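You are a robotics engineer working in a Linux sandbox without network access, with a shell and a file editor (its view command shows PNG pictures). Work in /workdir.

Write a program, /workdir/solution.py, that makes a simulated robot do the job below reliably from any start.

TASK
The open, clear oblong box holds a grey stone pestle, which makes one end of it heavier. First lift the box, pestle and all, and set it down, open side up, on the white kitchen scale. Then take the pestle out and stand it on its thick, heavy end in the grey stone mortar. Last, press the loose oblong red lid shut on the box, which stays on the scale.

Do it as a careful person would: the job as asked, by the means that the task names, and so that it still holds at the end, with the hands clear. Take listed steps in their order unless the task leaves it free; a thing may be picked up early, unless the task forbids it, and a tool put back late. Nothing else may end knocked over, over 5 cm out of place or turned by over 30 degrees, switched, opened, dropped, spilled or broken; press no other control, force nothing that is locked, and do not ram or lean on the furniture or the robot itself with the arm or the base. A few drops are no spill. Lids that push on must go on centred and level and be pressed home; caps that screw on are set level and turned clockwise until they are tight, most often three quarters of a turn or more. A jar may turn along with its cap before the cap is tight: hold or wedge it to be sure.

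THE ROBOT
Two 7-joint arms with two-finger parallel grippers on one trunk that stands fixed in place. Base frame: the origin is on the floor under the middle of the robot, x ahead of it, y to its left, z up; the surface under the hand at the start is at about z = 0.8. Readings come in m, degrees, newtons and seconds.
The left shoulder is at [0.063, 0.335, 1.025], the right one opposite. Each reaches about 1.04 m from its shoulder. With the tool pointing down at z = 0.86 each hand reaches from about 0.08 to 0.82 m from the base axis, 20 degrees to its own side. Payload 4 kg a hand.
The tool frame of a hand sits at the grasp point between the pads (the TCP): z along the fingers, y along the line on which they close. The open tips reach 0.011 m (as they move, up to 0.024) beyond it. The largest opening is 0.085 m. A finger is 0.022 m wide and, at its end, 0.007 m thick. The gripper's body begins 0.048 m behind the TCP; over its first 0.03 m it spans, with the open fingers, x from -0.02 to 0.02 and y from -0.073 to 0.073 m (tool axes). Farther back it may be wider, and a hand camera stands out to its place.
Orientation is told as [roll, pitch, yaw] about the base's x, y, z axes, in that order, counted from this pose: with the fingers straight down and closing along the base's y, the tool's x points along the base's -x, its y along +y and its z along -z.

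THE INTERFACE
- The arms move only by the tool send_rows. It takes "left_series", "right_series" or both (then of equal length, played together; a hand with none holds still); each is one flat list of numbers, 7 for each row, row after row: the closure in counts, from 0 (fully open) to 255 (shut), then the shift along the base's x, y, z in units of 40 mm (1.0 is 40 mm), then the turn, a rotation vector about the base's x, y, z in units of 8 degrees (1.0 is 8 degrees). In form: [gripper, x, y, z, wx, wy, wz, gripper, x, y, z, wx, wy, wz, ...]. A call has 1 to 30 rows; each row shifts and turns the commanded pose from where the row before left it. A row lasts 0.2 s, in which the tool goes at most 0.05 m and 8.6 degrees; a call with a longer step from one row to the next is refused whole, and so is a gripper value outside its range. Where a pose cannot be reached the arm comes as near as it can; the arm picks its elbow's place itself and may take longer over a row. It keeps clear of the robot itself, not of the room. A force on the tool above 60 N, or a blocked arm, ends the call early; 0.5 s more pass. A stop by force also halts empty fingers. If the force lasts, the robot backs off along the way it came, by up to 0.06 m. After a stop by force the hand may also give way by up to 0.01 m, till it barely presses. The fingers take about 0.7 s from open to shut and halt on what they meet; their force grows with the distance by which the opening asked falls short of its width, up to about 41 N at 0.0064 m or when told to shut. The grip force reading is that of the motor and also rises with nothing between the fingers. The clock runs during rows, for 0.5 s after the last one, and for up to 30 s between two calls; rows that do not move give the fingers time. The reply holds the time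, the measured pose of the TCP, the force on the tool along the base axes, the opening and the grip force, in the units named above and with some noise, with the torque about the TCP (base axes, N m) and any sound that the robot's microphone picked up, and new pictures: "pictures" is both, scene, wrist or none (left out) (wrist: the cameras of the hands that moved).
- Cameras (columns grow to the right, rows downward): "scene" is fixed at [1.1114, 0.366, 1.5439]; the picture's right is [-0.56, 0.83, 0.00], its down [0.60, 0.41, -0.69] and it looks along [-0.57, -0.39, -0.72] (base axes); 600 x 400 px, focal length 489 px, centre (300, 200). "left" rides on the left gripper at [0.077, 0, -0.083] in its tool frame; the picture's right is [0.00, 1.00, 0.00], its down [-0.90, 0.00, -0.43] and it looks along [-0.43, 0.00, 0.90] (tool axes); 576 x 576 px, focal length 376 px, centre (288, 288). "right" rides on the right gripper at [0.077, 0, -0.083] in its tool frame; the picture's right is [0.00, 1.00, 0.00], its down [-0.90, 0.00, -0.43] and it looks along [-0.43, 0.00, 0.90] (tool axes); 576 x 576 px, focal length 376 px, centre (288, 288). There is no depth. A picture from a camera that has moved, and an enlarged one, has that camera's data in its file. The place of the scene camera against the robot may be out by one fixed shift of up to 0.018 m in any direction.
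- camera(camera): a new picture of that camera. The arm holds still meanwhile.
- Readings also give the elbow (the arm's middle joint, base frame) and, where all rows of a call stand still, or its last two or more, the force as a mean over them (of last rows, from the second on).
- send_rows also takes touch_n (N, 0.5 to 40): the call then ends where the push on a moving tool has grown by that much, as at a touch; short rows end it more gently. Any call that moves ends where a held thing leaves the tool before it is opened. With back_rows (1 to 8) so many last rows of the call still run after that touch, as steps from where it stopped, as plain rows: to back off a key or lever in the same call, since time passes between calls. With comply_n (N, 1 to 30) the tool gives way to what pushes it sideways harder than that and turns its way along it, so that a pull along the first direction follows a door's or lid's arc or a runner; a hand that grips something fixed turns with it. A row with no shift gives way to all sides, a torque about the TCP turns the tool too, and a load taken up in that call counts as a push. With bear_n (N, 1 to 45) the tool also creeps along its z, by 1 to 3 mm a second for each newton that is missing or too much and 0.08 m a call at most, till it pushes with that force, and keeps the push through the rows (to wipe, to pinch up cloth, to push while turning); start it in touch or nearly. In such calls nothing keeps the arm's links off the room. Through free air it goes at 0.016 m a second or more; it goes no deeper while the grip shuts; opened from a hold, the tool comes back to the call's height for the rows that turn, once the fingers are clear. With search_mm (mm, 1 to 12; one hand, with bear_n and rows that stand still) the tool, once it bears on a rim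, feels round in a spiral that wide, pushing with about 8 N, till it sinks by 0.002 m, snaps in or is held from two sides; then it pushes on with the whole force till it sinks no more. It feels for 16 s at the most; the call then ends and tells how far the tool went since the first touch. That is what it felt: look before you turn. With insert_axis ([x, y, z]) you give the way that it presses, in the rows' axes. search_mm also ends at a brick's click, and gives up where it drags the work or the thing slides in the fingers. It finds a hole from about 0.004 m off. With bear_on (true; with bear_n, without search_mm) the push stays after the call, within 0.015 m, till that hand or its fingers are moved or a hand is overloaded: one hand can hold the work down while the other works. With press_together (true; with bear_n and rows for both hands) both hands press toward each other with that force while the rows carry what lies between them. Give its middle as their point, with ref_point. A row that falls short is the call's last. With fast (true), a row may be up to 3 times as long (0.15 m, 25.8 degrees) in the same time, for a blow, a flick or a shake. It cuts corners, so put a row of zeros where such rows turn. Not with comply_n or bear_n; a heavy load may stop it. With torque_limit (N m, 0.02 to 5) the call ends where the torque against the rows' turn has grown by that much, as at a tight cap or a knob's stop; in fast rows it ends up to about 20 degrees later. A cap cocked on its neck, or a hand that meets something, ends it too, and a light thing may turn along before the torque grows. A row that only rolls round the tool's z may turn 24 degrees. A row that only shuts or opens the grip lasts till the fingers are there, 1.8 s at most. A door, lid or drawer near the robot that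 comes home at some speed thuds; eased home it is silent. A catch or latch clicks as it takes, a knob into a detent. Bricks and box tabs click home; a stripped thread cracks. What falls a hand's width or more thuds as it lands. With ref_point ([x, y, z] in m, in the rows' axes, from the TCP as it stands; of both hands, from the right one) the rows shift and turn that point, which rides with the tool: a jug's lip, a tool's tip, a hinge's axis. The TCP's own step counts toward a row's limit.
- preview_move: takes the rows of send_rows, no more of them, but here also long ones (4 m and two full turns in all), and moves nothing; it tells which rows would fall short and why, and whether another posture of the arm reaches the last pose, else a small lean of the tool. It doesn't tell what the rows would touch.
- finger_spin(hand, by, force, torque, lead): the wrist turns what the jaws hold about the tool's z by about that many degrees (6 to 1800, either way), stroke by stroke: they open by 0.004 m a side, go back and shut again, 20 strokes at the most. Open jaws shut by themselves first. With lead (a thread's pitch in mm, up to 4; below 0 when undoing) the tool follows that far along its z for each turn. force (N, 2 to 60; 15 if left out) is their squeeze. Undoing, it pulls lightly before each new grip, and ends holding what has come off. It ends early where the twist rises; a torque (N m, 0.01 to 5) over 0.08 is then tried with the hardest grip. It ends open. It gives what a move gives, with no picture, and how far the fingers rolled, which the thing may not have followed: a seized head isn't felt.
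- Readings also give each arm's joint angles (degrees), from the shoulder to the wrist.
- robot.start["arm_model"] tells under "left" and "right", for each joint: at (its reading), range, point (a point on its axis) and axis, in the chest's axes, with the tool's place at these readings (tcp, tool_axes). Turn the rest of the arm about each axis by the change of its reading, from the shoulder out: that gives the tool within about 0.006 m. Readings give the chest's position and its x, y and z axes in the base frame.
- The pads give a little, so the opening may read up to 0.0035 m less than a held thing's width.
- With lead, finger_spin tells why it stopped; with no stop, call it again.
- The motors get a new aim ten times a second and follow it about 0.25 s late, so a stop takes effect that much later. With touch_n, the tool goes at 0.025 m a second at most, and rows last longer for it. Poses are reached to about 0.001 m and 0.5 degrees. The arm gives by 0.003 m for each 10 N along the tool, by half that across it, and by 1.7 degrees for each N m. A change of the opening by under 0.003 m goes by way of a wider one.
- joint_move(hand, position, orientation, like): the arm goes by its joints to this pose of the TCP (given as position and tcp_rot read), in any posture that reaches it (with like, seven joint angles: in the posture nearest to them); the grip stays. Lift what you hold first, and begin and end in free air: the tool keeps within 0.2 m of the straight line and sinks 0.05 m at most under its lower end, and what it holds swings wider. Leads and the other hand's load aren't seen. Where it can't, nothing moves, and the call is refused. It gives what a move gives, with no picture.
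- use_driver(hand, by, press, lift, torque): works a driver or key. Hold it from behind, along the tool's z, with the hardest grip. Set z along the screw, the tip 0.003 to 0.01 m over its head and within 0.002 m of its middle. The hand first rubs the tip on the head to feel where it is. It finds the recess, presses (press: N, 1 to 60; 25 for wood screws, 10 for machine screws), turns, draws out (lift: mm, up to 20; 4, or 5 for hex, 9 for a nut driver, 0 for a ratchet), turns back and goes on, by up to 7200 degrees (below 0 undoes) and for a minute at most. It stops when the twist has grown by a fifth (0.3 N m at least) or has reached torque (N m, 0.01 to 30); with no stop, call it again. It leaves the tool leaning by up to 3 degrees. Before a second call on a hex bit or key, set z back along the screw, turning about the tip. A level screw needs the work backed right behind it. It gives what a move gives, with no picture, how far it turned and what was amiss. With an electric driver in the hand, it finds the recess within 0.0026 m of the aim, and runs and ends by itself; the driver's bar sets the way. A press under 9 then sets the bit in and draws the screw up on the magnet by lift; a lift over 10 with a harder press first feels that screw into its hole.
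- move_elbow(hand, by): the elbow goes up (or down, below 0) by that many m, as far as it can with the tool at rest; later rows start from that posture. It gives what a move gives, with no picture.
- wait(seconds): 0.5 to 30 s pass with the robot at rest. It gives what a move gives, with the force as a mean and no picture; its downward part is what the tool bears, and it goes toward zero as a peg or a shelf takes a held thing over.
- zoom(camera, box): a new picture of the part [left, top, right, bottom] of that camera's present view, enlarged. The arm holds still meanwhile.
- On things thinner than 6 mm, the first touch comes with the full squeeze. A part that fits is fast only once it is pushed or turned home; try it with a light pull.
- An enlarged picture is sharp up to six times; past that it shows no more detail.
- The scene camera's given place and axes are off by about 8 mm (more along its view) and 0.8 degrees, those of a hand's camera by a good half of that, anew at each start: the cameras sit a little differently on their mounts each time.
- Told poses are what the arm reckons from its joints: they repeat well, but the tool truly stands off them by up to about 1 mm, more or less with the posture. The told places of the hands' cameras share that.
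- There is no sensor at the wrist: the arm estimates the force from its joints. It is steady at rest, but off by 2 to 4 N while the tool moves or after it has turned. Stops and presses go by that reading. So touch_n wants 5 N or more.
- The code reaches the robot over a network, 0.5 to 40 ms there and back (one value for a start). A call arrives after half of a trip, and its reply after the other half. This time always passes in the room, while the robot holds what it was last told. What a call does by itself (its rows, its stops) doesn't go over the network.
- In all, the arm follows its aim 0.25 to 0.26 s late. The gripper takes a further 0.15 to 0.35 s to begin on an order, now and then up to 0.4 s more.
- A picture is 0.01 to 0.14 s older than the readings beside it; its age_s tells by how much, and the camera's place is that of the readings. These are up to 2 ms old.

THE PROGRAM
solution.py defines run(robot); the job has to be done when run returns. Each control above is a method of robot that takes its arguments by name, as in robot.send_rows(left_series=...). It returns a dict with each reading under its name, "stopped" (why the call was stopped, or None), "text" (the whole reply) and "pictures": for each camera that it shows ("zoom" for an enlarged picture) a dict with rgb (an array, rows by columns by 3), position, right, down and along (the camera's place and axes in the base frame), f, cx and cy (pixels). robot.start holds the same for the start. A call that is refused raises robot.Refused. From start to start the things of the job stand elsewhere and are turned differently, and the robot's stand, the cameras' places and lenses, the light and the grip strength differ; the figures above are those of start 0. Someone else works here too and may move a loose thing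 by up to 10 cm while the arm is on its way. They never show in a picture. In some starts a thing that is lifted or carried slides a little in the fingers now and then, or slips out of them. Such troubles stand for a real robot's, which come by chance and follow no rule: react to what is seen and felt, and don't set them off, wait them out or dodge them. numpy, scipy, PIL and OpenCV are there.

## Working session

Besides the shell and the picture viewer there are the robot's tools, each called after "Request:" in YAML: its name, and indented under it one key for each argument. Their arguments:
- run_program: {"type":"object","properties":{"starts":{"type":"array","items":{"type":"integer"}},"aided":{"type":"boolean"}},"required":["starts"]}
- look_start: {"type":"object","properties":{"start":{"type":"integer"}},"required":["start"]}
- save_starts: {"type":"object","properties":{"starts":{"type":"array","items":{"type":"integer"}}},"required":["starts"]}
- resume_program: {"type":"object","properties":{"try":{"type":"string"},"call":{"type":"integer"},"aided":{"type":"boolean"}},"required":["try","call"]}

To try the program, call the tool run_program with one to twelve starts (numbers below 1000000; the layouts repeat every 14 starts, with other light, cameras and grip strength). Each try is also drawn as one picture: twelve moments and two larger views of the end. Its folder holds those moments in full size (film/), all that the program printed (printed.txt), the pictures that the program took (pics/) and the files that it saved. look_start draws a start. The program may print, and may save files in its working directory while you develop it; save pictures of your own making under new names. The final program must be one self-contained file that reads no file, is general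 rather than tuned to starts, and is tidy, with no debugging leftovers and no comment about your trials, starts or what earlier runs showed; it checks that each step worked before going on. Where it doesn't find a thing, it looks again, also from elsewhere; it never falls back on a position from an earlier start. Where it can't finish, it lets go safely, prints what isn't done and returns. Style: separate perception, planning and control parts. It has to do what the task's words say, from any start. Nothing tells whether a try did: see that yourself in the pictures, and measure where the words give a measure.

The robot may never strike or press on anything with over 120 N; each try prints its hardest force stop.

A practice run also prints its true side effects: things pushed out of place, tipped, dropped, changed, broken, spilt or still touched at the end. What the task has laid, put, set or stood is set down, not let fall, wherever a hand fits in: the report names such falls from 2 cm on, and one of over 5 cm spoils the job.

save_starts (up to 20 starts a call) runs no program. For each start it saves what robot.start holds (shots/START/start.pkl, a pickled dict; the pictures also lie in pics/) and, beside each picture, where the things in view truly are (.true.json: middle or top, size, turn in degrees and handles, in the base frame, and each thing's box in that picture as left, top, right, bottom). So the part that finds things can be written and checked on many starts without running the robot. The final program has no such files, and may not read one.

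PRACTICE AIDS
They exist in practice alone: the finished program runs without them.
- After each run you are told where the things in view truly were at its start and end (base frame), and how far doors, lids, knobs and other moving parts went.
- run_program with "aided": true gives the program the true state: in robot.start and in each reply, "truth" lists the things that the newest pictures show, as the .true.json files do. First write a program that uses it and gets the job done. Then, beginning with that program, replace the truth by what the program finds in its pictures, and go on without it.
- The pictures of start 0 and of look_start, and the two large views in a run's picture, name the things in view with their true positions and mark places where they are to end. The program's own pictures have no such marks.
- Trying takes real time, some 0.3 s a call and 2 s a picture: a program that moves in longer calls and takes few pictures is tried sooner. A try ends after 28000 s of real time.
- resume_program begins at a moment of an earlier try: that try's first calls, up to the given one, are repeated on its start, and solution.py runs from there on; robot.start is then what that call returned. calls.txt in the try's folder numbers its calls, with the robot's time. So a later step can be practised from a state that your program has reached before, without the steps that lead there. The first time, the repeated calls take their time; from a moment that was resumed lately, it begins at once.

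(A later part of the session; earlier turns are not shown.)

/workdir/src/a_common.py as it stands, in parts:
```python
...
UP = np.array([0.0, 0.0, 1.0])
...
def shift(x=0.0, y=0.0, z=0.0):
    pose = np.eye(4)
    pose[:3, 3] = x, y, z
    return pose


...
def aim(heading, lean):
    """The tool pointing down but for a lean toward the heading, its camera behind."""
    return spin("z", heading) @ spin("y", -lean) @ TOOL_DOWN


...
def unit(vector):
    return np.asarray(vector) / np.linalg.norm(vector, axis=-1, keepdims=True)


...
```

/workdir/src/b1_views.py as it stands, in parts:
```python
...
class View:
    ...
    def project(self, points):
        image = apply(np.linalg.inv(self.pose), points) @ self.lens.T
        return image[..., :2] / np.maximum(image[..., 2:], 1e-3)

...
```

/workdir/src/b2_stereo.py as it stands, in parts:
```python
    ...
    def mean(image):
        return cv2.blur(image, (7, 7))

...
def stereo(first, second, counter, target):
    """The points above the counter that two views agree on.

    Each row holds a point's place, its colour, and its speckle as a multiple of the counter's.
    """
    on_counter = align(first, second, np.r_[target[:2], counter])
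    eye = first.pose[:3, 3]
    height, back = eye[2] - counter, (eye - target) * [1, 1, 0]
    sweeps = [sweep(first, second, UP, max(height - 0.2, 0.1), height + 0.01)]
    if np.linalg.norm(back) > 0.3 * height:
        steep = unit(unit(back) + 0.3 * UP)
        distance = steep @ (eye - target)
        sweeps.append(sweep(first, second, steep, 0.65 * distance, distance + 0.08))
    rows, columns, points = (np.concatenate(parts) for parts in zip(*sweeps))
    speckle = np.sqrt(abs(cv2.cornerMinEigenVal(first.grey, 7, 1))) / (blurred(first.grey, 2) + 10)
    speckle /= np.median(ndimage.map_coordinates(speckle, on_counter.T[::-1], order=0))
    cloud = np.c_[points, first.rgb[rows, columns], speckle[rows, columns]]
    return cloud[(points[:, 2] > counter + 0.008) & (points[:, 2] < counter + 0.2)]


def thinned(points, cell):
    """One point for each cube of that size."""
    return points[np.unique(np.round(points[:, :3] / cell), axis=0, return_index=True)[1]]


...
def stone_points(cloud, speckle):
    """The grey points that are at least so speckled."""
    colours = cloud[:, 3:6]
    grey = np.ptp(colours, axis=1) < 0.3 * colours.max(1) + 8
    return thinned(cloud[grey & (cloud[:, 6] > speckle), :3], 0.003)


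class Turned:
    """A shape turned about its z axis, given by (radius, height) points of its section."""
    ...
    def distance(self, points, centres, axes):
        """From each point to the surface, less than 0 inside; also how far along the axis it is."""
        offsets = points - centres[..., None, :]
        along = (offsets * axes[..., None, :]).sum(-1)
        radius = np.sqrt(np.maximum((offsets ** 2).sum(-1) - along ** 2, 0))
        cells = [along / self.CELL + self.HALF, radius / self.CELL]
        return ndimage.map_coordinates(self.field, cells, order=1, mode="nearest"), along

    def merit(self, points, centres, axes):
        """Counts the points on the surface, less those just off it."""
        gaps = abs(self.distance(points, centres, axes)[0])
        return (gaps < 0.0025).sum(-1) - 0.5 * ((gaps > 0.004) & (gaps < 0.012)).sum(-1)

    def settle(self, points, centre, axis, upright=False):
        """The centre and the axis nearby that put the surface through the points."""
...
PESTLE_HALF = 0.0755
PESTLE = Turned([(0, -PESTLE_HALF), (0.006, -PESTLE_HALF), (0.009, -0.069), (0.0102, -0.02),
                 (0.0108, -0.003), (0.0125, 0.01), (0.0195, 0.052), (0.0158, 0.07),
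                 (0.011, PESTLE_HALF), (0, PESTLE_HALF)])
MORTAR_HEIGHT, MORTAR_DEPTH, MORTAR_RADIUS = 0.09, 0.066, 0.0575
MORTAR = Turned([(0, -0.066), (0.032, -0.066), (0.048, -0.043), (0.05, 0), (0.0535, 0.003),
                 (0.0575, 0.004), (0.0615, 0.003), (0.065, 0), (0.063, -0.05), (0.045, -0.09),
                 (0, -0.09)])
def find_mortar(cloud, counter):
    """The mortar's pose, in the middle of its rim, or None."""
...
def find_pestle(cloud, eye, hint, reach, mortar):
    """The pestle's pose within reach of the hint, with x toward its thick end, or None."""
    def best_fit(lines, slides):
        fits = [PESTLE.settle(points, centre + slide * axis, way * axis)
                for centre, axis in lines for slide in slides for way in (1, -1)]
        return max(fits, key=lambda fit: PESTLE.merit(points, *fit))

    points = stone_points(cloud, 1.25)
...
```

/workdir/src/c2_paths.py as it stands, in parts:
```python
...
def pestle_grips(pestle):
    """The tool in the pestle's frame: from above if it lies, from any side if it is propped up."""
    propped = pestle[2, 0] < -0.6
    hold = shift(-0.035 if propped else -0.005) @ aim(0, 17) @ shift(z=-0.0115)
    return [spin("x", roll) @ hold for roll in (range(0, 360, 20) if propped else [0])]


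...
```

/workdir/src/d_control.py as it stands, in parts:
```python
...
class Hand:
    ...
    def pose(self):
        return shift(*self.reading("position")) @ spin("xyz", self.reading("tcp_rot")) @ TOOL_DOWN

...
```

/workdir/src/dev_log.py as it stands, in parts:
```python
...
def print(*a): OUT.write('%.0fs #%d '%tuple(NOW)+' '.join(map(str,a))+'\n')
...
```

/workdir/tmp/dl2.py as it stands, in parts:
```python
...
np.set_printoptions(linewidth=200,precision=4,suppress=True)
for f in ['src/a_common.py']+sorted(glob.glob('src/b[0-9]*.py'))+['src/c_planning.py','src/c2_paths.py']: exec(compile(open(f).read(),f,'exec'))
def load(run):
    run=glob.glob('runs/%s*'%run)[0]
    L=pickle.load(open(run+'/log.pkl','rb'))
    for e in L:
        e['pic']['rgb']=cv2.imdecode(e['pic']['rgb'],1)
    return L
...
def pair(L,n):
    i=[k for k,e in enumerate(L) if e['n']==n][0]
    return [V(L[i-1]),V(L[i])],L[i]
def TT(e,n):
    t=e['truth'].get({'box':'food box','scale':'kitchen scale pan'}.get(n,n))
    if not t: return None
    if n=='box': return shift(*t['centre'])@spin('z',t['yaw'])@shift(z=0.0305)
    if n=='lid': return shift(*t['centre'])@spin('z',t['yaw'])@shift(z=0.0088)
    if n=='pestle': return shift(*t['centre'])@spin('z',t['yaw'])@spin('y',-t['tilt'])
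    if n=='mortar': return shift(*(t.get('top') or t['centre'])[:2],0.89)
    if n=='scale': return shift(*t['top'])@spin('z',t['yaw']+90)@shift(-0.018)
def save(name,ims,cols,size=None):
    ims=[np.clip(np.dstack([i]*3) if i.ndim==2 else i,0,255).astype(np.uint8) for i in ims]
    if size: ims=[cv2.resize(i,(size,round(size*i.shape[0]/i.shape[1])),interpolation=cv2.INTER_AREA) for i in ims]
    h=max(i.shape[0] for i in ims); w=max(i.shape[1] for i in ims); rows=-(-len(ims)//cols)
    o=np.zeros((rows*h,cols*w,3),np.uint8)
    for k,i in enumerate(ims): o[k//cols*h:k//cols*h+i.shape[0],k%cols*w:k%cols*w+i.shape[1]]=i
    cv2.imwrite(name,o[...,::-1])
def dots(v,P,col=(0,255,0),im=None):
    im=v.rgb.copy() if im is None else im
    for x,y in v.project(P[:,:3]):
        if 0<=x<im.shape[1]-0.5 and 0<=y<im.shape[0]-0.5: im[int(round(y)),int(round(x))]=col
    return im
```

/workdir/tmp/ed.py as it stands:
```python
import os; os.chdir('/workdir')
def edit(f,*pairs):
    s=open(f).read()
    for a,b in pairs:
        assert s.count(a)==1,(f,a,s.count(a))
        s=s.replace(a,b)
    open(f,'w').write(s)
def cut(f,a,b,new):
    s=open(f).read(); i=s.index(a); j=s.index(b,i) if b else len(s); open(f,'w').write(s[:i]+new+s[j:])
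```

```bash
cd /workdir && cat > tmp/p1.py <<'EOF'
exec(open('tmp/dl2.py').read())
import re
for run in sys.argv[1:]:
    L=load(run)
    d=glob.glob('runs/%s*'%run)[0]
    ns=[int(m.group(1)) for m in re.finditer(r'#(\d+) see pestle.*true tilt 9\d',open(d+'/out.txt').read())]
    ims=[]
    for n in ns:
        vs,e=pair(L,n); T=TT(e,'pestle')
        cl=stereo(*vs,0.8,T[:3,3]); m=find_mortar(cl,0.8)
        pts=stone_points(cl,1.25); pts=pts[np.linalg.norm(pts[:,:2]-T[:2,3],axis=1)<0.18]
        pts=pts[MORTAR.distance(pts,m[:3,3],UP)[0]>0.005]
        P=find_pestle(cl,vs[0].pose[:3,3],T,0.11,m)
        a=PESTLE.settle(pts,T[:3,3],T[:3,0]); 
        g,al=PESTLE.distance(pts,*a)
        print(run,n,len(pts),'found',P[:3,3],P[:3,0],PESTLE.merit(pts,P[:3,3],P[:3,0]),'true fit',a,PESTLE.merit(pts,*a))
        print('    ',np.histogram(al[abs(g)<0.0025],15,(-PESTLE_HALF,PESTLE_HALF))[0])
        im=dots(vs[0],pts); c=vs[0].project(T[None,:3,3])[0].astype(int)
        ims.append(cv2.resize(im[max(c[1]-110,0):c[1]+110,max(c[0]-110,0):c[0]+110],None,fx=1.8,fy=1.8,interpolation=cv2.INTER_NEAREST))
    save('tmp/p1_%s.png'%run[-3:],ims,4)
EOF
python3 tmp/p1.py 031_start205 031_start206 031_start207 031_start204
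```

```text
031_start205 165 530 found [ 0.9031 -0.042   0.9129] [ 0.0456 -0.0434 -0.998 ] 394.5 true fit (array([ 0.902 , -0.0423,  0.8984]), array([ 0.1393, -0.0837,  0.9867])) 311.0
     [ 0  0 10 22 21 36 27 26 25 18 27 34 30  7 50]
031_start205 237 464 found [ 0.9018 -0.044   0.8991] [ 0.1588 -0.0122  0.9872] 381.5 true fit (array([ 0.9017, -0.0439,  0.8981]), array([ 0.1576, -0.0131,  0.9874])) 372.5
     [ 0  0  0 22 31 46 29 20 26 28 33 27 40 12 59]
031_start205 251 356 found [ 0.9016 -0.0436  0.8995] [ 0.1482 -0.0309  0.9885] 294.0 true fit (array([ 0.9016, -0.0435,  0.8983]), array([ 0.1508, -0.0178,  0.9884])) 273.5
     [ 0  0  0  0 11 35 27 13 12 19 19 27 27 10 67]
031_start205 264 417 found [ 0.9018 -0.0435  0.8993] [ 0.1492 -0.0309  0.9883] 349.0 true fit (array([ 0.9018, -0.0435,  0.8984]), array([ 0.1505, -0.0278,  0.9882])) 336.5
     [ 0  0  9 35 30 28 37 17 20 23 19 24 23 10 61]
031_start206 134 470 found [ 0.9149 -0.1169  0.8986] [ 0.0371 -0.0116 -0.9992] 367.5 true fit (array([ 0.915 , -0.1165,  0.9004]), array([ 0.1499, -0.0338,  0.9881])) 336.5
     [ 0  6 11  8 29 35 33 28 16 32 30 22 26 22 43]
031_start206 223 520 found [ 0.9147 -0.1151  0.9006] [ 0.1039 -0.1161  0.9878] 390.0 true fit (array([ 0.9144, -0.1152,  0.8983]), array([ 0.1106, -0.1111,  0.9876])) 384.0
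     [ 6  5 16 27 32 32 36 29 15 23 32 27 26 11 63]
031_start206 236 468 found [ 0.9144 -0.1154  0.9002] [ 0.1211 -0.0941  0.9882] 362.5 true fit (array([ 0.9142, -0.1153,  0.8983]), array([ 0.117 , -0.0988,  0.9882])) 347.0
     [ 6  5 15 27 25 29 32 13 11 16 33 18 34 14 61]
031_start206 250 542 found [ 0.9145 -0.1151  0.8982] [ 0.0226 -0.0351 -0.9991] 409.0 true fit (array([ 0.9142, -0.1154,  0.8984]), array([ 0.12  , -0.1089,  0.9868])) 399.0
     [ 4  3 14 37 35 36 38 26 23 24 24 27 34  9 61]
031_start207 110 539 found [0.8296 0.5978 0.9167] [ 0.0726 -0.0052 -0.9973] 379.5 true fit (array([0.8287, 0.5984, 0.8988]), array([ 0.1525, -0.0099,  0.9883])) 334.5
     [ 0  0  3 12 19 41 38 25 23 27 35 26 34 18 57]
031_start207 182 615 found [0.8295 0.5969 0.8986] [0.1263 0.0728 0.9893] 404.5 true fit (array([0.8295, 0.5969, 0.8986]), array([0.1263, 0.0728, 0.9893])) 404.0
     [ 3 13 10 12 18 28 34 24 22 51 42 24 33 17 81]
031_start207 196 644 found [0.8297 0.5966 0.8995] [ 0.041   0.0122 -0.9991] 403.5 true fit (array([0.8286, 0.5978, 0.8987]), array([0.128 , 0.094 , 0.9873])) 349.5
     [11  1  0  0 25 35 30 21 30 41 24 29 35 19 75]
031_start204 123 574 found [ 0.9825 -0.1358  0.8983] [ 0.0412 -0.0106 -0.9991] 483.5 true fit (array([ 0.9828, -0.1357,  0.8988]), array([ 0.1605, -0.0194,  0.9868])) 384.5
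     [ 0  0  0 18 31 48 39 35 29 37 29 35 39 13 47]
031_start204 181 541 found [ 0.9825 -0.1358  0.8985] [ 0.045  -0.0031 -0.999 ] 456.0 true fit (array([ 0.9828, -0.1354,  0.9018]), array([ 0.1519, -0.031 ,  0.9879])) 433.0
     [ 0  0  0 32 30 46 45 28 36 38 33 37 37 16 66]
```

```bash
cd /workdir && cat > tmp/p2.py <<'EOF'
exec(open('tmp/dl2.py').read())
import re
src=open('src/b2_stereo.py').read().replace("(points[:, 2] > counter + 0.008)","(points[:, 2] > counter - 0.008)")
G2=dict(globals()); exec(src,G2)
def through(points,eye,centre,axis):
    rays = unit(points - eye)
    across = rays - np.outer(rays @ axis, axis)
    depth = across @ (centre - eye) / (across**2).sum(1)
    nearest = eye + rays * depth[:, None]
    inside = PESTLE.distance(nearest, centre, axis)[0] < -0.002
    return (inside & (np.linalg.norm(points - eye, axis=1) > depth + 0.02)).sum()
for run in sys.argv[1:]:
    L=load(run)
    d=glob.glob('runs/%s*'%run)[0]
    ns=[int(m.group(1)) for m in re.finditer(r'#(\d+) see pestle',open(d+'/out.txt').read())]
    for n in ns:
        vs,e=pair(L,n); T=TT(e,'pestle'); eye=vs[0].pose[:3,3]
        if T[2,0]>0.9: T[:3,0]*=-1
        full=G2['stereo'](*vs,0.8,T[:3,3]); cl=full[full[:,2]>0.808]; m=find_mortar(cl,0.8)
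        pts=stone_points(cl,1.25); pts=pts[np.linalg.norm(pts[:,:2]-T[:2,3],axis=1)<0.18]
        if m is not None: pts=pts[MORTAR.distance(pts,m[:3,3],UP)[0]>0.005]
        bg=thinned(full[np.linalg.norm(full[:,:2]-T[:2,3],axis=1)<0.25,:3],0.003)
        out=[]
        for w in (1,-1):
            f=max([PESTLE.settle(pts,T[:3,3]+s*T[:3,0],w*T[:3,0]) for s in (-0.015,0,0.015)],key=lambda f:PESTLE.merit(pts,*f))
            out.append('z%.2f merit %.0f through %d'%(f[1][2],PESTLE.merit(pts,*f),through(bg,eye,*f)))
        print(run,n,len(bg),' | '.join(out))
EOF
python3 tmp/p2.py 031_start205 031_start206 031_start207 031_start204 030_start203
```

```text
031_start205 46 14992 z0.32 merit 653 through 0 | z-0.49 merit 476 through 0
031_start205 86 15494 z0.32 merit 729 through 0 | z-0.50 merit 530 through 0
031_start205 111 21732 z0.32 merit 760 through 0 | z-0.50 merit 538 through 0
031_start205 123 20663 z0.32 merit 778 through 0 | z-0.49 merit 548 through 0
031_start205 144 20597 z-0.50 merit 550 through 0 | z0.75 merit 28 through 192
031_start205 165 23592 z-1.00 merit 394 through 0 | z0.99 merit 311 through 15
031_start205 237 25813 z-1.00 merit 342 through 0 | z0.99 merit 372 through 15
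031_start205 251 25776 z-1.00 merit 281 through 0 | z0.99 merit 274 through 10
031_start205 264 25761 z-1.00 merit 348 through 0 | z0.99 merit 336 through 19
031_start206 58 14188 z0.32 merit 680 through 0 | z-0.49 merit 496 through 0
031_start206 99 19490 z0.31 merit 701 through 0 | z-0.49 merit 529 through 0
031_start206 111 19082 z0.31 merit 704 through 0 | z-0.49 merit 522 through 0
031_start206 134 22833 z-1.00 merit 368 through 0 | z0.99 merit 336 through 45
031_start206 223 24770 z-1.00 merit 380 through 0 | z0.99 merit 384 through 3
031_start206 236 25059 z-1.00 merit 346 through 0 | z0.99 merit 347 through 0
031_start206 250 24997 z-1.00 merit 409 through 0 | z0.99 merit 399 through 5
031_start207 52 17897 z0.32 merit 742 through 0 | z-0.49 merit 552 through 0
031_start207 77 21686 z0.32 merit 730 through 0 | z-0.49 merit 541 through 0
031_start207 89 17970 z0.31 merit 768 through 0 | z-0.49 merit 538 through 0
031_start207 110 24345 z-1.00 merit 374 through 0 | z0.99 merit 336 through 15
031_start207 182 24022 z-1.00 merit 371 through 0 | z0.99 merit 404 through 19
031_start207 196 24945 z-1.00 merit 391 through 0 | z0.99 merit 350 through 3
031_start204 59 17412 z0.32 merit 744 through 0 | z-0.49 merit 526 through 0
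031_start204 84 19828 z0.32 merit 773 through 0 | z-0.49 merit 560 through 0
031_start204 96 19453 z0.32 merit 794 through 0 | z-0.49 merit 602 through 0
031_start204 123 18172 z-1.00 merit 484 through 0 | z0.99 merit 400 through 38
031_start204 181 18665 z-1.00 merit 456 through 0 | z0.99 merit 434 through 36
030_start203 53 18362 z0.32 merit 754 through 0 | z-0.49 merit 540 through 1
030_start203 78 21357 z0.32 merit 782 through 0 | z-0.49 merit 564 through 0
030_start203 90 21009 z0.31 merit 766 through 0 | z-0.49 merit 565 through 0
030_start203 112 23570 z-1.00 merit 312 through 0 | z0.99 merit 276 through 34
030_start203 134 24300 z-1.00 merit 310 through 0 | z0.99 merit 293 through 0
```

View /workdir/tmp/p1_206.png

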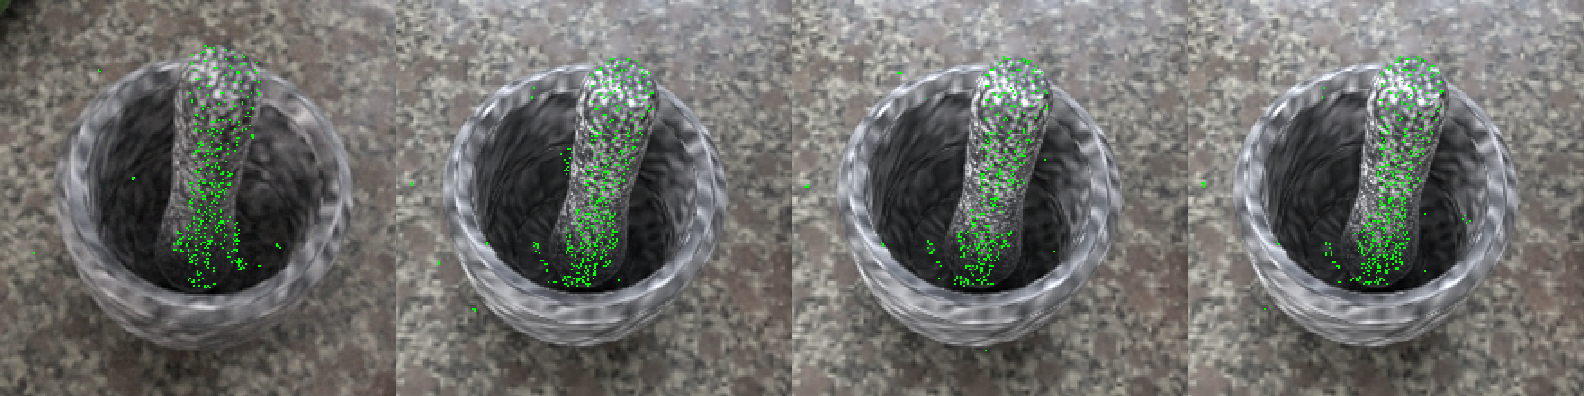

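```bash
cd /workdir && cat > tmp/p3.py <<'EOF'
exec(open('tmp/dl2.py').read())
L=load('031_start206'); ims=[]
for n in (58,111,134,223):
    vs,e=pair(L,n); T=TT(e,'pestle'); eye=vs[0].pose[:3,3]
    print(e['truth']['pestle'])
    if T[2,0]>0.9: T[:3,0]*=-1
    cl=stereo(*vs,0.8,T[:3,3]); m=find_mortar(cl,0.8)
    pts=stone_points(cl,1.25); pts=pts[np.linalg.norm(pts[:,:2]-T[:2,3],axis=1)<0.18]
    if m is not None: pts=pts[MORTAR.distance(pts,m[:3,3],UP)[0]>0.005]
    c,a=PESTLE.settle(pts,T[:3,3],T[:3,0]); print(c,a,T[:3,3],np.linalg.norm(eye-c))
    s=PESTLE.section; ss=np.linspace(-0.0755,0.0755,40); r=np.interp(ss,s[1:-1,1],s[1:-1,0])
    side=unit(np.cross(a,eye-c))
    P=np.vstack([c+ss[:,None]*a+w*r[:,None]*side for w in (1,-1)])
    k=4; im=cv2.resize(vs[0].rgb,None,fx=k,fy=k,interpolation=cv2.INTER_CUBIC)
    for x,y in vs[0].project(P): cv2.circle(im,(int((x+.5)*k),int((y+.5)*k)),2,(255,0,0),-1)
    q=(vs[0].project(T[None,:3,3])[0]*k).astype(int)
    ims.append(im[max(q[1]-400,0):q[1]+400,max(q[0]-400,0):q[0]+400])
save('tmp/p3.png',ims,2,640)
EOF
python3 tmp/p3.py
```

```text
{'name': 'pestle', 'centre': [0.646, 0.224, 0.843], 'size': [0.151, 0.039, 0.039], 'yaw': -130.0, 'tilt': 18, 'foot_top_z': [0.801, 0.886], 'handles': [[0.664, 0.245, 0.83]]}
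[0.646  0.2243 0.8424] [-0.6127 -0.7232  0.3186] [0.646 0.224 0.843] 0.31892171312487727
{'name': 'pestle', 'centre': [0.522, 0.016, 0.861], 'size': [0.151, 0.039, 0.039], 'yaw': -35.0, 'tilt': 18, 'foot_top_z': [0.819, 0.904], 'handles': [[0.5, 0.031, 0.848]]}
[0.5198 0.0157 0.8604] [ 0.7742 -0.5494  0.3142] [0.522 0.016 0.861] 0.3183640745992344
{'name': 'pestle', 'centre': [0.915, -0.115, 0.899], 'size': [0.151, 0.039, 0.039], 'yaw': -25.0, 'tilt': 93, 'foot_top_z': [0.823, 0.975], 'handles': [[0.917, -0.116, 0.929]]}
[ 0.9149 -0.1169  0.8986] [ 0.0371 -0.0116 -0.9992] [ 0.915 -0.115  0.899] 0.28930339218601386
{'name': 'pestle', 'centre': [0.915, -0.115, 0.899], 'size': [0.151, 0.039, 0.039], 'yaw': -25.0, 'tilt': 93, 'foot_top_z': [0.823, 0.975], 'handles': [[0.917, -0.116, 0.929]]}
[ 0.9145 -0.1151  0.8984] [ 0.0209 -0.0346 -0.9992] [ 0.915 -0.115  0.899] 0.3070765774230446
```

View /workdir/tmp/p3.png

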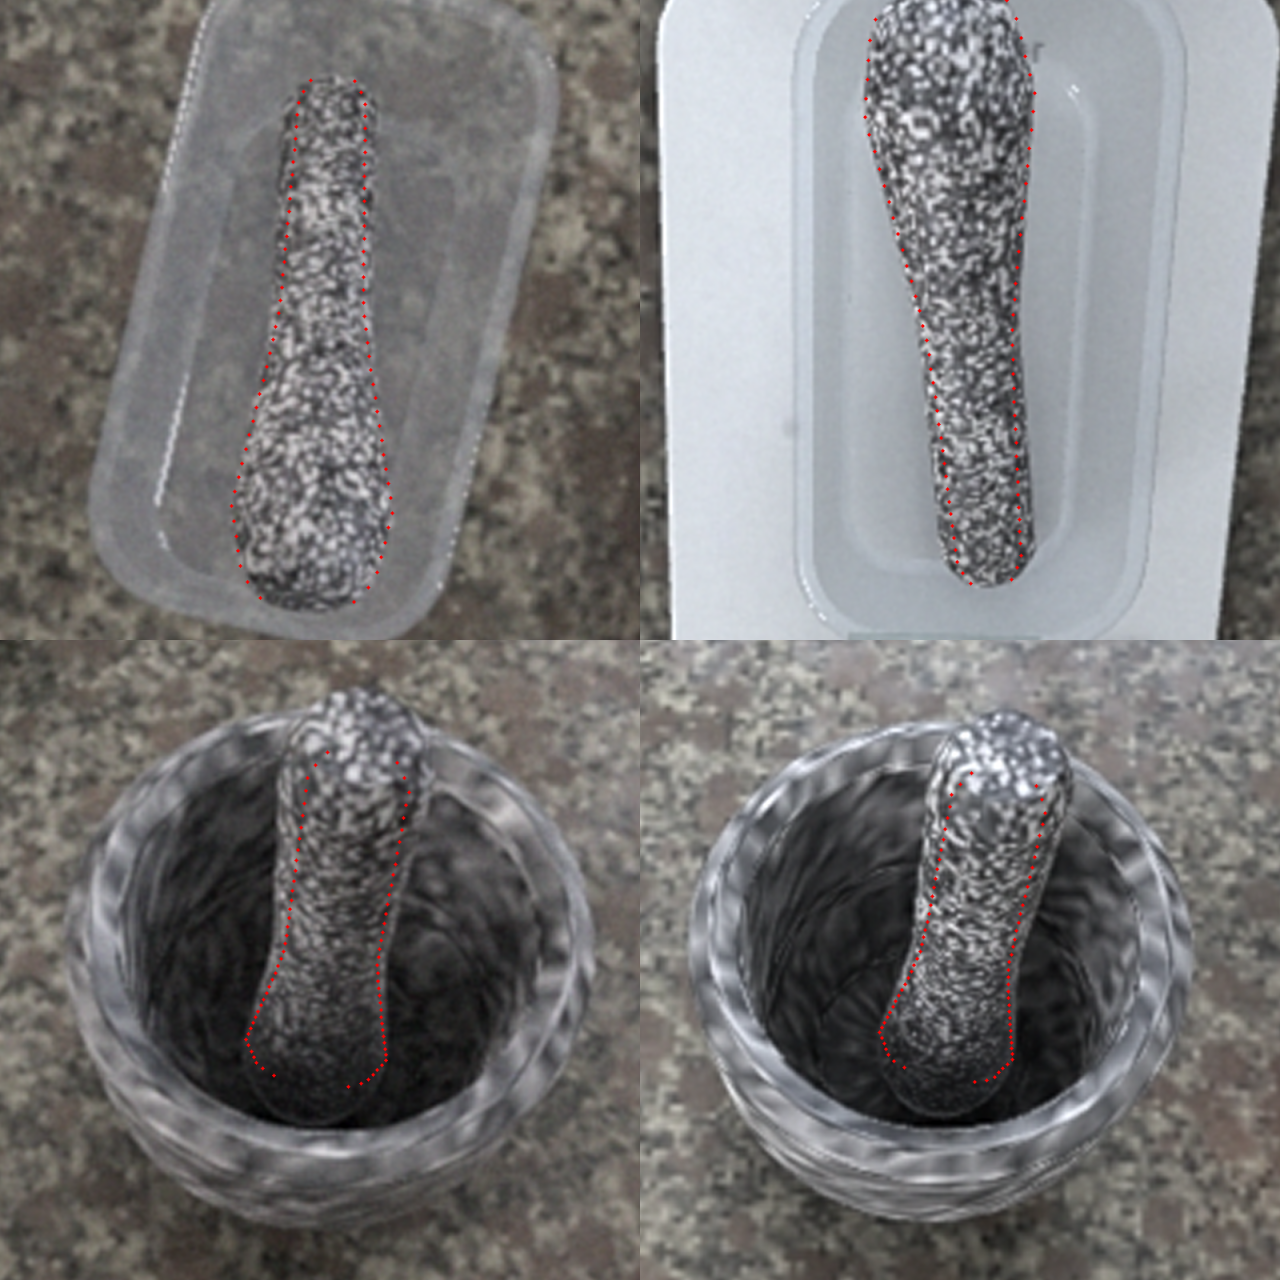

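```bash
cd /workdir && cat > tmp/p4.py <<'EOF'
exec(open('tmp/dl2.py').read())
ss=np.arange(-0.080,0.081,0.004); R=[]
for run,n in (('031_start206',111),('031_start205',123),('031_start204',96),('031_start207',89),('030_start203',90)):
    L=load(run); vs,e=pair(L,n); T=TT(e,'pestle')
    cl=stereo(*vs,0.8,T[:3,3]); pts=stone_points(cl,1.25); pts=pts[np.linalg.norm(pts[:,:2]-T[:2,3],axis=1)<0.1]
    c,a=PESTLE.settle(pts,T[:3,3],T[:3,0]); c[2]=T[2,3]+0.0
    for v in vs:
        side=unit(np.cross(a,v.pose[:3,3]-c)); rr=np.arange(-0.026,0.026,0.0002)
        P=c+ss[:,None,None]*a+rr[None,:,None]*side
        q=v.project(P.reshape(-1,3)); g=ndimage.map_coordinates(v.grey,q.T[::-1],order=1).reshape(len(ss),-1)
        row=[]
        for line in g:
            bgl,bgr=line[:10].mean(),line[-10:].mean()
            l=np.flatnonzero(line<bgl*0.72); r=np.flatnonzero(line<bgr*0.72)
            row.append((rr[r[-1]]-rr[l[0]])/2 if len(l) and len(r) else 0)
        R.append(row)
for s,r in zip(ss,np.median(R,0)): print('%.0f:%.1f'%(s*1e3,r*1e3),end='  ')
EOF
python3 tmp/p4.py
```

```text
-80:0.0  -76:3.4  -72:9.5  -68:12.2  -64:12.7  -60:13.1  -56:13.4  -52:12.8  -48:13.0  -44:13.2  -40:12.5  -36:12.8  -32:12.6  -28:12.5  -24:13.0  -20:12.3  -16:12.4  -12:12.7  -8:12.2  -4:12.0  0:11.3  4:11.8  8:12.9  12:14.0  16:14.2  20:14.7  24:14.6  28:15.5  32:16.5  36:16.9  40:17.4  44:17.5  48:17.4  52:17.7  56:18.2  60:17.3  64:16.3  68:12.6  72:12.5  76:0.0  80:0.0  
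```

```bash
cd /workdir && cat > tmp/p5.py <<'EOF'
exec(open('tmp/dl2.py').read())
import re
D=[]
if not os.path.exists('tmp/p5.pkl'):
  for run in ('031_start205','031_start206','031_start207','031_start204','030_start203','030_start202'):
    L=load(run); d=glob.glob('runs/%s*'%run)[0]
    for n in [int(m.group(1)) for m in re.finditer(r'#(\d+) see pestle',open(d+'/out.txt').read())]:
        vs,e=pair(L,n); T=TT(e,'pestle'); eye=vs[0].pose[:3,3]
        if T[2,0]>0.9: T[:3,0]*=-1
        cl=stereo(*vs,0.8,T[:3,3]); m=find_mortar(cl,0.8)
        pts=stone_points(cl,1.25); pts=pts[np.linalg.norm(pts[:,:2]-T[:2,3],axis=1)<0.18]
        if m is not None: pts=pts[MORTAR.distance(pts,m[:3,3],UP)[0]>0.005]
        D.append((run,n,pts,T))
  pickle.dump(D,open('tmp/p5.pkl','wb'))
D=pickle.load(open('tmp/p5.pkl','rb'))
H=PESTLE_HALF
for name,M in (('old',PESTLE),
   ('new',Turned([(0,-H),(0.008,-H),(0.0122,-0.068),(0.0122,0),(0.0135,0.012),(0.0195,0.052),(0.0158,0.07),(0.011,H),(0,H)])),
   ('new2',Turned([(0,-H),(0.008,-H),(0.0125,-0.068),(0.0125,-0.05),(0.0115,-0.01),(0.013,0.012),(0.0195,0.052),(0.0158,0.07),(0.011,H),(0,H)]))):
    print(name); lying=[]; 
    for run,n,pts,T in D:
        f=[max([M.settle(pts,T[:3,3]+s*T[:3,0],w*T[:3,0]) for s in (-0.015,0,0.015)],key=lambda f:M.merit(pts,*f)) for w in (1,-1)]
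        m=[M.merit(pts,*x) for x in f]; err=(f[0][0]-T[:3,3])*1e3
        if T[2,0]>0.2: lying.append(np.r_[m,err@T[:3,:3],np.degrees(np.arcsin(f[0][1][2]))])
        else: print('%d/%d(%.0f)'%(*m,err[2]),end=' ')
    print('\n lying',np.mean(lying,0),np.std(lying,0))
EOF
python3 tmp/p5.py
```

```text
old
549/28(0) 394/311(14) 342/372(-1) 281/274(-1) 347/336(-1) 367/336(-0) 380/384(-1) 346/347(-1) 409/399(-1) 374/335(11) 371/404(-1) 391/350(-1) 483/400(-1) 456/433(-1) 311/276(18) 309/293(-0) 362/352(-1) 
 lying [741.4474 540.      -0.6891  -0.0559  -0.0196  18.468 ] [39.097  29.3706  0.9072  0.8904  0.3072  0.1433]
new
592/41(1) 436/346(-1) 415/388(-1) 338/297(-1) 402/353(-1) 408/323(-1) 440/404(-1) 405/371(-1) 466/423(-1) 437/359(-0) 461/432(-1) 474/362(-0) 537/417(-1) 517/447(-0) 342/295(1) 355/309(0) 425/370(-1) 
 lying [789.5789 646.5     -0.9447  -0.0145  -1.4173  20.0255] [56.7734 41.5923  0.8251  0.8738  0.3065  0.1342]
new2
528/40(3) 430/365(-1) 416/397(-1) 344/316(-1) 403/368(-1) 409/336(-2) 437/413(-1) 406/378(-1) 467/437(-1) 433/360(-0) 463/460(-1) 470/369(-0) 536/417(-1) 516/465(-0) 339/290(1) 361/313(0) 430/383(-1) 
 lying [789.4211 658.5789  -1.318    0.0063  -1.4269  20.2809] [56.8838 39.7986  0.8446  0.8725  0.3028  0.125 ]
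```

```bash
cd /workdir && python3 - <<'EOF'
exec(open('tmp/ed.py').read())
edit('src/b2_stereo.py',
("""PESTLE = Turned([(0, -PESTLE_HALF), (0.006, -PESTLE_HALF), (0.009, -0.069), (0.0102, -0.02),
                 (0.0108, -0.003), (0.0125, 0.01), (0.0195, 0.052), (0.0158, 0.07),
                 (0.011, PESTLE_HALF), (0, PESTLE_HALF)])""",
"""PESTLE = Turned([(0, -PESTLE_HALF), (0.008, -PESTLE_HALF), (0.0122, -0.068), (0.012, 0),
                 (0.0135, 0.012), (0.0195, 0.052), (0.0158, 0.07), (0.011, PESTLE_HALF),
                 (0, PESTLE_HALF)])"""),
("""        return max(fits, key=lambda fit: PESTLE.merit(points, *fit))
""","""        # It cannot balance on its thin end.
        return max(fits, key=lambda fit: PESTLE.merit(points, *fit) * (fit[1][2] < 0.95))
"""))
edit('src/c2_paths.py',("aim(0, 17) @ shift(z=-0.0115)","aim(0, 16) @ shift(z=-0.0125)"))
EOF
cat > tmp/l1.py <<'EOF'
exec(open('tmp/dl2.py').read())
import re
ims=[]
for run in sys.argv[1:]:
    L=load(run)
    for i,e in enumerate(L):
        if i and L[i-1]['width']<0.03 and L[i-1]['width']>0.02 and e['width']<0.016:
            print(run,e['n'],e['width'],e['pose'][:3,3],[e['truth'][k] for k in ('lid','food box')])
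            ims.append(e['pic']['rgb'])
save('tmp/l1.png',ims,2)
EOF
python3 tmp/l1.py 031_start204 031_start205 031_start206 031_start207 | cut -c1-420; grep -n -A3 'shut 0.01[12]' runs/031_start207/out.txt; cat runs/031_start207/calls.txt | sed -n 134,141p | cut -c1-250
```

```text
031_start204 153 0.0118 [ 0.5357 -0.0294  0.9091] [{'name': 'lid', 'centre': [0.557, 0.046, 0.881], 'size': [0.17, 0.098, 0.017], 'yaw': -104.0, 'tilt': 4, 'foot_top_z': [0.868, 0.895]}, {'name': 'food box', 'centre': [0.559, 0.045, 0.85], 'size': [0.162, 0.09, 0.061], 'yaw': 76.0, 'tilt': 2, 'foot_top_z': [0.818, 0.881]}]
031_start205 195 0.0 [ 0.5187 -0.0956  0.9162] [{'name': 'lid', 'centre': [0.546, -0.019, 0.884], 'size': [0.17, 0.098, 0.017], 'yaw': -102.0, 'tilt': 10, 'foot_top_z': [0.867, 0.9]}, {'name': 'food box', 'centre': [0.552, -0.02, 0.848], 'size': [0.162, 0.09, 0.061], 'yaw': -103.0, 'tilt': 0, 'foot_top_z': [0.818, 0.879]}]
031_start206 167 0.012 [0.4606 0.0689 0.9136] [{'name': 'lid', 'centre': [0.516, 0.012, 0.883], 'size': [0.17, 0.098, 0.017], 'yaw': 137.0, 'tilt': 8, 'foot_top_z': [0.868, 0.899]}, {'name': 'food box', 'centre': [0.514, 0.011, 0.848], 'size': [0.162, 0.09, 0.061], 'yaw': -43.0, 'tilt': 0, 'foot_top_z': [0.818, 0.879]}]
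031_start207 140 0.012 [0.4578 0.2973 0.916 ] [{'name': 'lid', 'centre': [0.459, 0.376, 0.887], 'size': [0.17, 0.098, 0.017], 'yaw': -90.0, 'tilt': 3, 'foot_top_z': [0.876, 0.898]}, {'name': 'food box', 'centre': [0.463, 0.377, 0.848], 'size': [0.162, 0.09, 0.061], 'yaw': 93.0, 'tilt': 0, 'foot_top_z': [0.818, 0.879]}]
54:236s #136   shut 0.012
55-243s #138    stop send_rows row 20 (left hand): the force on the tool changed by as much as was asked; the commanded 
56-243s #138   feel 10 True [-3.8 -1.2  8.5] F [ 1.8  0.  -0.1]
57-246s #141    truth lid [0.458, 0.376, 0.884] -89.0 9 box [0.463, 0.376, 0.848] 93.0 0
134 233.0 s send_rows
135 234.6 s send_rows
136 235.9 s send_rows
137 238.8 s send_rows
138 243.4 s send_rows
139 244.5 s wait
140 244.5 s camera
141 245.7 s send_rows
```

View /workdir/tmp/l1.png

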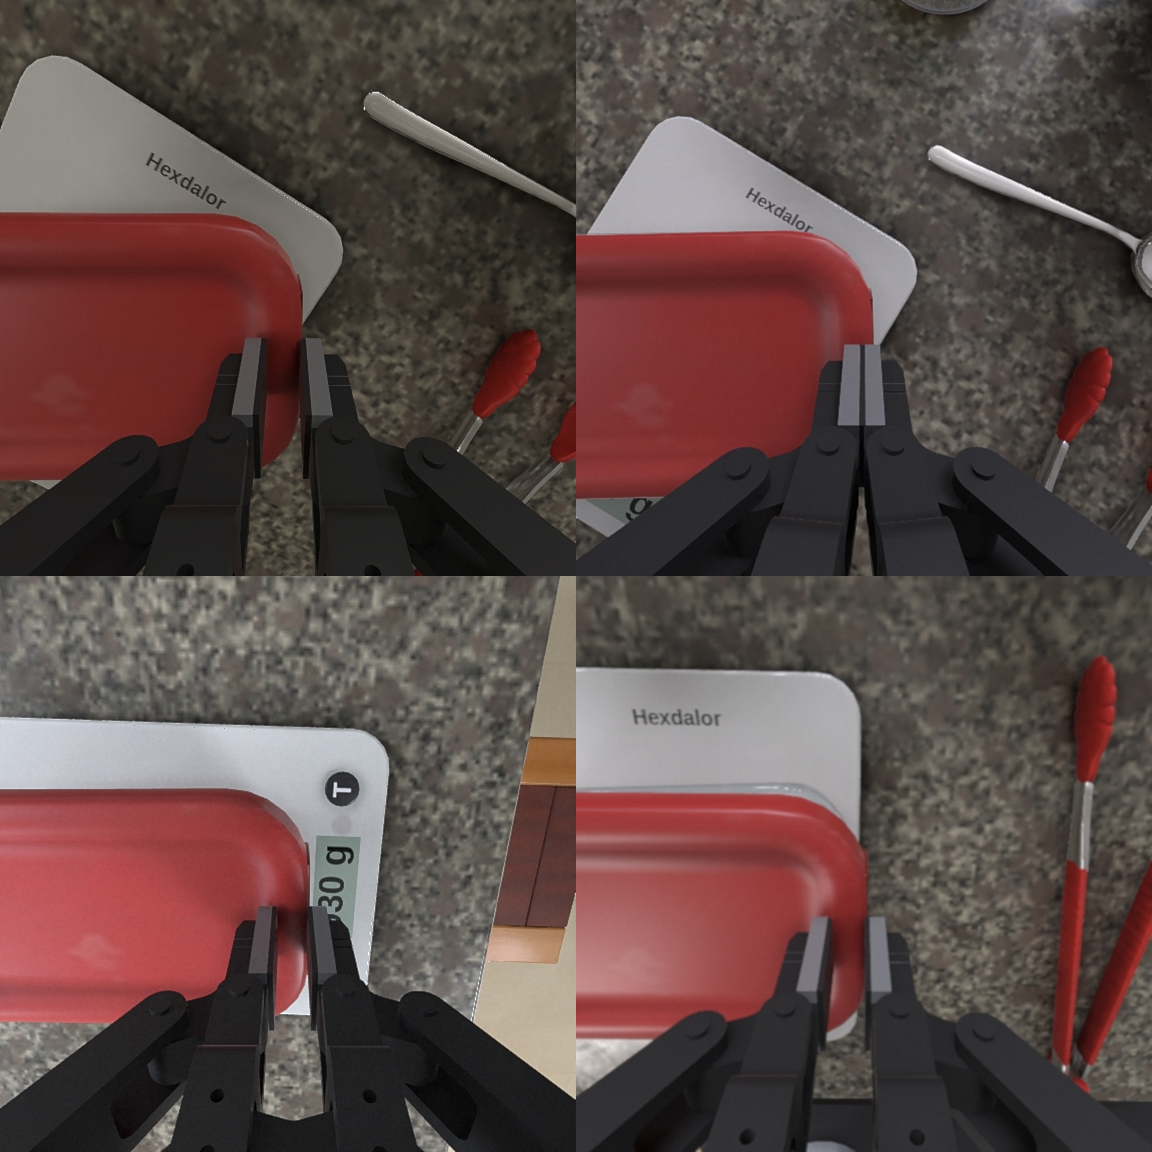

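```bash
cd /workdir && cat src/b3_outlines.py src/b4_rim.py; cat src/dev_model.py | cut -c1-300
```

```text
def oblong(length, width, corner, height=0.0):
    """Points round a level rectangle with rounded corners, counterclockwise."""
    angles = np.radians(np.add.outer([0, 90, 180, 270], np.linspace(0, 90, 8))).ravel()
    signs = np.repeat([[1, 1], [-1, 1], [-1, -1], [1, -1]], 8, axis=0)
    flat = signs * (np.array([length, width]) / 2 - corner)
    return np.c_[flat + corner * np.c_[np.cos(angles), np.sin(angles)], np.full(32, height)]


# Each thing's frame lies in the middle of its top, with x along its length.
LID = np.vstack([oblong(0.164, 0.0915, 0.0265), oblong(0.17, 0.0975, 0.0295, -0.0033),
                 oblong(0.17, 0.0975, 0.0295, -0.018), oblong(0.1712, 0.048, 0.001, -0.008)])
LID_HEIGHT, LID_SKIRT, LID_RECESS, LID_ON_RIM = 0.027, 0.018, 0.004, 0.0085
SCALE = np.vstack([oblong(0.218, 0.168, 0.016), oblong(0.218, 0.168, 0.016, -0.005)])
SCALE_HEIGHT = 0.018
RIM = oblong(0.162, 0.09, 0.025)
BOX_HEIGHT = 0.0607
LEVEL, UPRIGHT, FREE = [0, 1, 5], [0, 1, 2, 5], [0, 1, 2, 3, 4, 5]    # how a fit may move


def outlines(view, field, level):
    """The outline of each patch where the field exceeds the level, as far as it can be seen."""
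    zoom = 3
    mask = cv2.resize(field.astype(np.float32), None, fx=zoom, fy=zoom) > level
    mask = cv2.morphologyEx(mask.astype(np.uint8), cv2.MORPH_OPEN, np.ones((7, 7)))
    visible = ndimage.binary_erosion(view.clear, iterations=2)
    for contour in cv2.findContours(mask, cv2.RETR_EXTERNAL, cv2.CHAIN_APPROX_NONE)[0]:
        contour = contour[visible[contour[..., 1] // zoom, contour[..., 0] // zoom]]
        if len(contour) > 50 * zoom:
            yield (contour[::len(contour) // 300 + 1] + 0.5) / zoom - 0.5


def fit_outlines(sightings, solid, pose, freedom):
    """Moves a convex solid till its silhouette lies on the outline in each (view, outline).

    Gives its pose, the share of the outlines that fit, and the share of the silhouette they cover.
    """
    def moved(values):
        return pose @ twist(np.bincount(freedom, values, 6))

    def gaps(values, view, outline):
        pixels = view.project(apply(moved(values), solid))
        hull = pixels[cv2.convexHull(np.float32(pixels), returnPoints=False)[:, 0]]
        edges = np.roll(hull, -1, axis=0) - hull
        lengths = np.linalg.norm(edges, axis=1) + 1e-9
        normals = edges[:, ::-1] * [1, -1] / lengths[:, None]
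        step = np.median(np.linalg.norm(np.diff(outline, axis=0), axis=1))
        misses = (outline @ normals.T - (hull * normals).sum(1)).max(1)
        return misses, np.mean(misses < 2), step * (abs(misses) < 2).sum() / lengths.sum()

    values = np.zeros(len(freedom))
    for softness in (4, 0.5):
        values = least_squares(lambda v: np.hstack([gaps(v, *one)[0] for one in sightings]), values,
                               loss="cauchy", f_scale=softness, x_scale="jac", max_nfev=25).x
    return moved(values), *np.mean([gaps(values, *one)[1:] for one in sightings], axis=0)


def best_patch(view, field, levels, solid, height, freedom):
    """The pose of the solid and the outline of the patch that fits it best, or None."""
    size = np.ptp(solid[:, :2], axis=0)
    best, quality = None, 0.7
    for level in levels:
        for outline in outlines(view, field, level):
            centre, sides, angle = cv2.minAreaRect(np.float32(view.at_height(outline, height)[:, :2]))
            ratio = np.sort(sides)[::-1] / size
            if ratio.min() > 0.65 and ratio.max() < 1.7:
                pose = shift(*centre, height) @ spin("z", angle + 90 * (sides[0] < sides[1]))
                pose, fitting, covered = fit_outlines([(view, outline)], solid, pose, freedom)
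                if min(fitting ** 2, covered) > quality and abs(pose[2, 3] - height) < 0.08:
                    best, quality = (pose, outline), min(fitting ** 2, covered)
        if quality > 0.9:
            break
    return best


def redness(view):
    """How red each pixel is, with the red things in view at about 1."""
    excess = view.rgb[..., 0] - view.rgb[..., 1:].mean(2)
    red = view.rgb[..., 1:].max(2) < 0.55 * view.rgb[..., 0]
    return excess / (np.percentile(excess[red], 70) if red.sum() > 200 else np.inf)


def find_lid(views, height):
    """The lid's pose, with its top at about that height and at any tilt, or None."""
    patches = [(view, best_patch(view, redness(view), (0.45, 0.33, 0.6), LID, height, FREE))
               for view in views]
    sightings = [(view, patch[1]) for view, patch in patches if patch]
    fits = [fit_outlines(sightings, LID, patch[0], FREE) for _, patch in patches if patch]
    return max(fits, key=lambda fit: fit[2])[0] if fits else None


def follow_lid(view, guess):
    """The lid's pose close to the guess, from as much of it as shows, or None."""
    fits = [fit_outlines([(view, outline)], LID, guess, LEVEL)
            for outline in outlines(view, redness(view), 0.45)]
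    fits = [fit for fit in fits if fit[1] > 0.8 and fit[2] > 0.08 and apart(fit[0], guess)[0] < 0.02]
    return max(fits, key=lambda fit: fit[2])[0] if fits else None


def find_scale(views, counter):
    """The scale's pose, with x pointing away from its display, or None."""
    for view in views:
        white = view.rgb.min(2)
        levels = np.percentile(white[view.clear], 98) * np.array([0.7, 0.8, 0.6, 0.5])
        patch = best_patch(view, white, levels, SCALE, counter + SCALE_HEIGHT, UPRIGHT)
        if patch:
            pose = raised(patch[0], counter + SCALE_HEIGHT - patch[0][2, 3])
            strip = level_grid([0.085, 0, 0], 0.065, 0.001)[53:78]
            ends = [view.sample(white, apply(patch[0] @ spin("z", turn), strip)) for turn in (0, 180)]
            marks = [np.mean(end < 0.85 * np.percentile(end, 90)) for end in ends]
            return pose @ spin("z", 180 * (marks[0] > marks[1]))
    return None


def rim_stretches(count=28, samples=16):
    """Points along the box's rim in stretches of equal length, and their outward normals."""
    closed = np.vstack([RIM, RIM[:1]])
    way = np.r_[0, np.cumsum(np.linalg.norm(np.diff(closed, axis=0), axis=1))]
    even = np.linspace(0, way[-1], count * samples, endpoint=False)
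    points = np.transpose([np.interp(even, way, axis) for axis in closed.T])
    normals = unit(np.cross(np.roll(points, -2, axis=0) - np.roll(points, 2, axis=0), [0, 0, 1]))
    return points.reshape(count, samples, 3), normals.reshape(count, samples, 3)


def backdrop(view, scale):
    """Per pixel: 1 before the counter, -1 before the scale, 0 at its edge and at the fingers."""
    inside = np.zeros(view.clear.shape, np.uint8)
    cv2.fillConvexPoly(inside, cv2.convexHull(np.int32(view.project(apply(scale, SCALE)))), 1)
    edge = cv2.morphologyEx(inside, cv2.MORPH_GRADIENT, np.ones((7, 7)))
    return (1.0 - 2 * inside) * (view.clear & (edge == 0))


def rough_rims(views, centre, reach, scale):
    """The few best matches for a clear box, which lightens the counter and darkens the scale."""
    grid = level_grid(centre, reach + 0.1, 0.001)
    inward = 0
    for view in views:
        slopes = np.dstack(np.gradient(blurred(view.sample(view.grey, grid), 1)))
        steepness = np.linalg.norm(slopes, axis=2)
        norm = np.hypot(0.5 * steepness, blurred(steepness, 3) + 0.3)
        inward += slopes * (view.sample(backdrop(view, scale), grid) / norm)[..., None]
    points, normals = (part.reshape(-1, 3) for part in rim_stretches())
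    guesses = []
    for turn in (spin("z", yaw) for yaw in range(0, 180, 2)):
        rows, columns = np.round(apply(turn, points)[:, :2].T / 0.001).astype(int) + 100
        pattern = np.zeros((201, 201, 2), np.float32)
        pattern[rows, columns] = -apply(turn, normals)[:, :2]
        score = cv2.matchTemplate(np.float32(inward), pattern, cv2.TM_CCORR)
        row, column = np.unravel_index(score.argmax(), score.shape)
        guesses.append((score.max(), shift(*grid[row + 100, column + 100]) @ turn))
    return [pose for _, pose in sorted(guesses, key=lambda guess: -guess[0])[:6]]


def rim_evidence(view, probes, scale):
    """How much each probe looks like the rim's edge: a step on the counter, a line on the scale."""
    profile = np.median(view.sample(view.grey, probes), axis=1)
    sign = np.trunc(1.2 * view.sample(backdrop(view, scale), probes).mean(1))
    step = -ndimage.gaussian_filter1d(profile, 2, axis=1, order=1) * (sign > 0)
    smooth = ndimage.gaussian_filter1d(profile, 1, axis=1)
    line = np.roll(ndimage.black_tophat(smooth, (1, 17)), 3, axis=1) * (sign < 0)
    return (step / (abs(step).max(1, keepdims=True) + 1)
            + line / (line.max(1, keepdims=True) + 1.5)), abs(sign)


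def fit_rim(views, pose, scale):
    """Moves a level pose of the rim onto the edges nearby; gives how well they agree, and it."""
    points, normals = rim_stretches()
    levers = np.dstack([normals[..., :2], np.cross(points, normals)[..., 2] / 0.06]).mean(1)
    offsets = np.arange(-50, 51) * 0.0002
    for step in (0.0006, 0.0002, 0.00005):
        probes = apply(pose, points[:, :, None] + offsets[:, None] * normals[:, :, None])
        evidence, seen = np.mean([rim_evidence(view, probes, scale) for view in views], axis=0)
        moves = (np.indices((25, 25, 17)).reshape(3, -1).T - [12, 12, 8]) * step
        support = sum(np.interp(moves @ lever, offsets, row) for lever, row in zip(levers, evidence))
        x, y, turn = moves[support.argmax()]
        pose = pose @ twist([x, y, 0, 0, 0, turn / 0.06])
    return support.max() / max(seen[:, 50].sum(), 0.7 * len(points)), pose


def find_box(views, hint, reach, scale):
    """The pose of the box, on the counter or on the scale, within reach of the hint, or None."""
    rim = scale[2, 3] + BOX_HEIGHT
    guesses = [hint] + rough_rims(views, np.r_[hint[:2, 3], rim - SCALE_HEIGHT], reach, scale)
    if level_gap(hint, scale) < reach + 0.08:
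        guesses += rough_rims(views, np.r_[scale[:2, 3], rim], 0.08, scale)
    agreement, pose = max((fit_rim(views, guess, scale) for guess in guesses), key=lambda fit: fit[0])
    return pose if agreement > 0.38 else None

MODEL={'arm_model': {'left': {'at': [28.89, 28.11, 58.75, 81.82, -23.93, 83.34, -150.38], 'range': [[-175.0, 175.0], [-126.0, 126.0], [-175.0, 175.0], [2.0, 145.0], [-175.0, 175.0], [-117.0, 117.0], [-175.0, 175.0]], 'point': [[0.06, 0.33, -0.1284], [0.0626, 0.3347, 0.0], [0.1525, 0.2924, 0.1856], [
```

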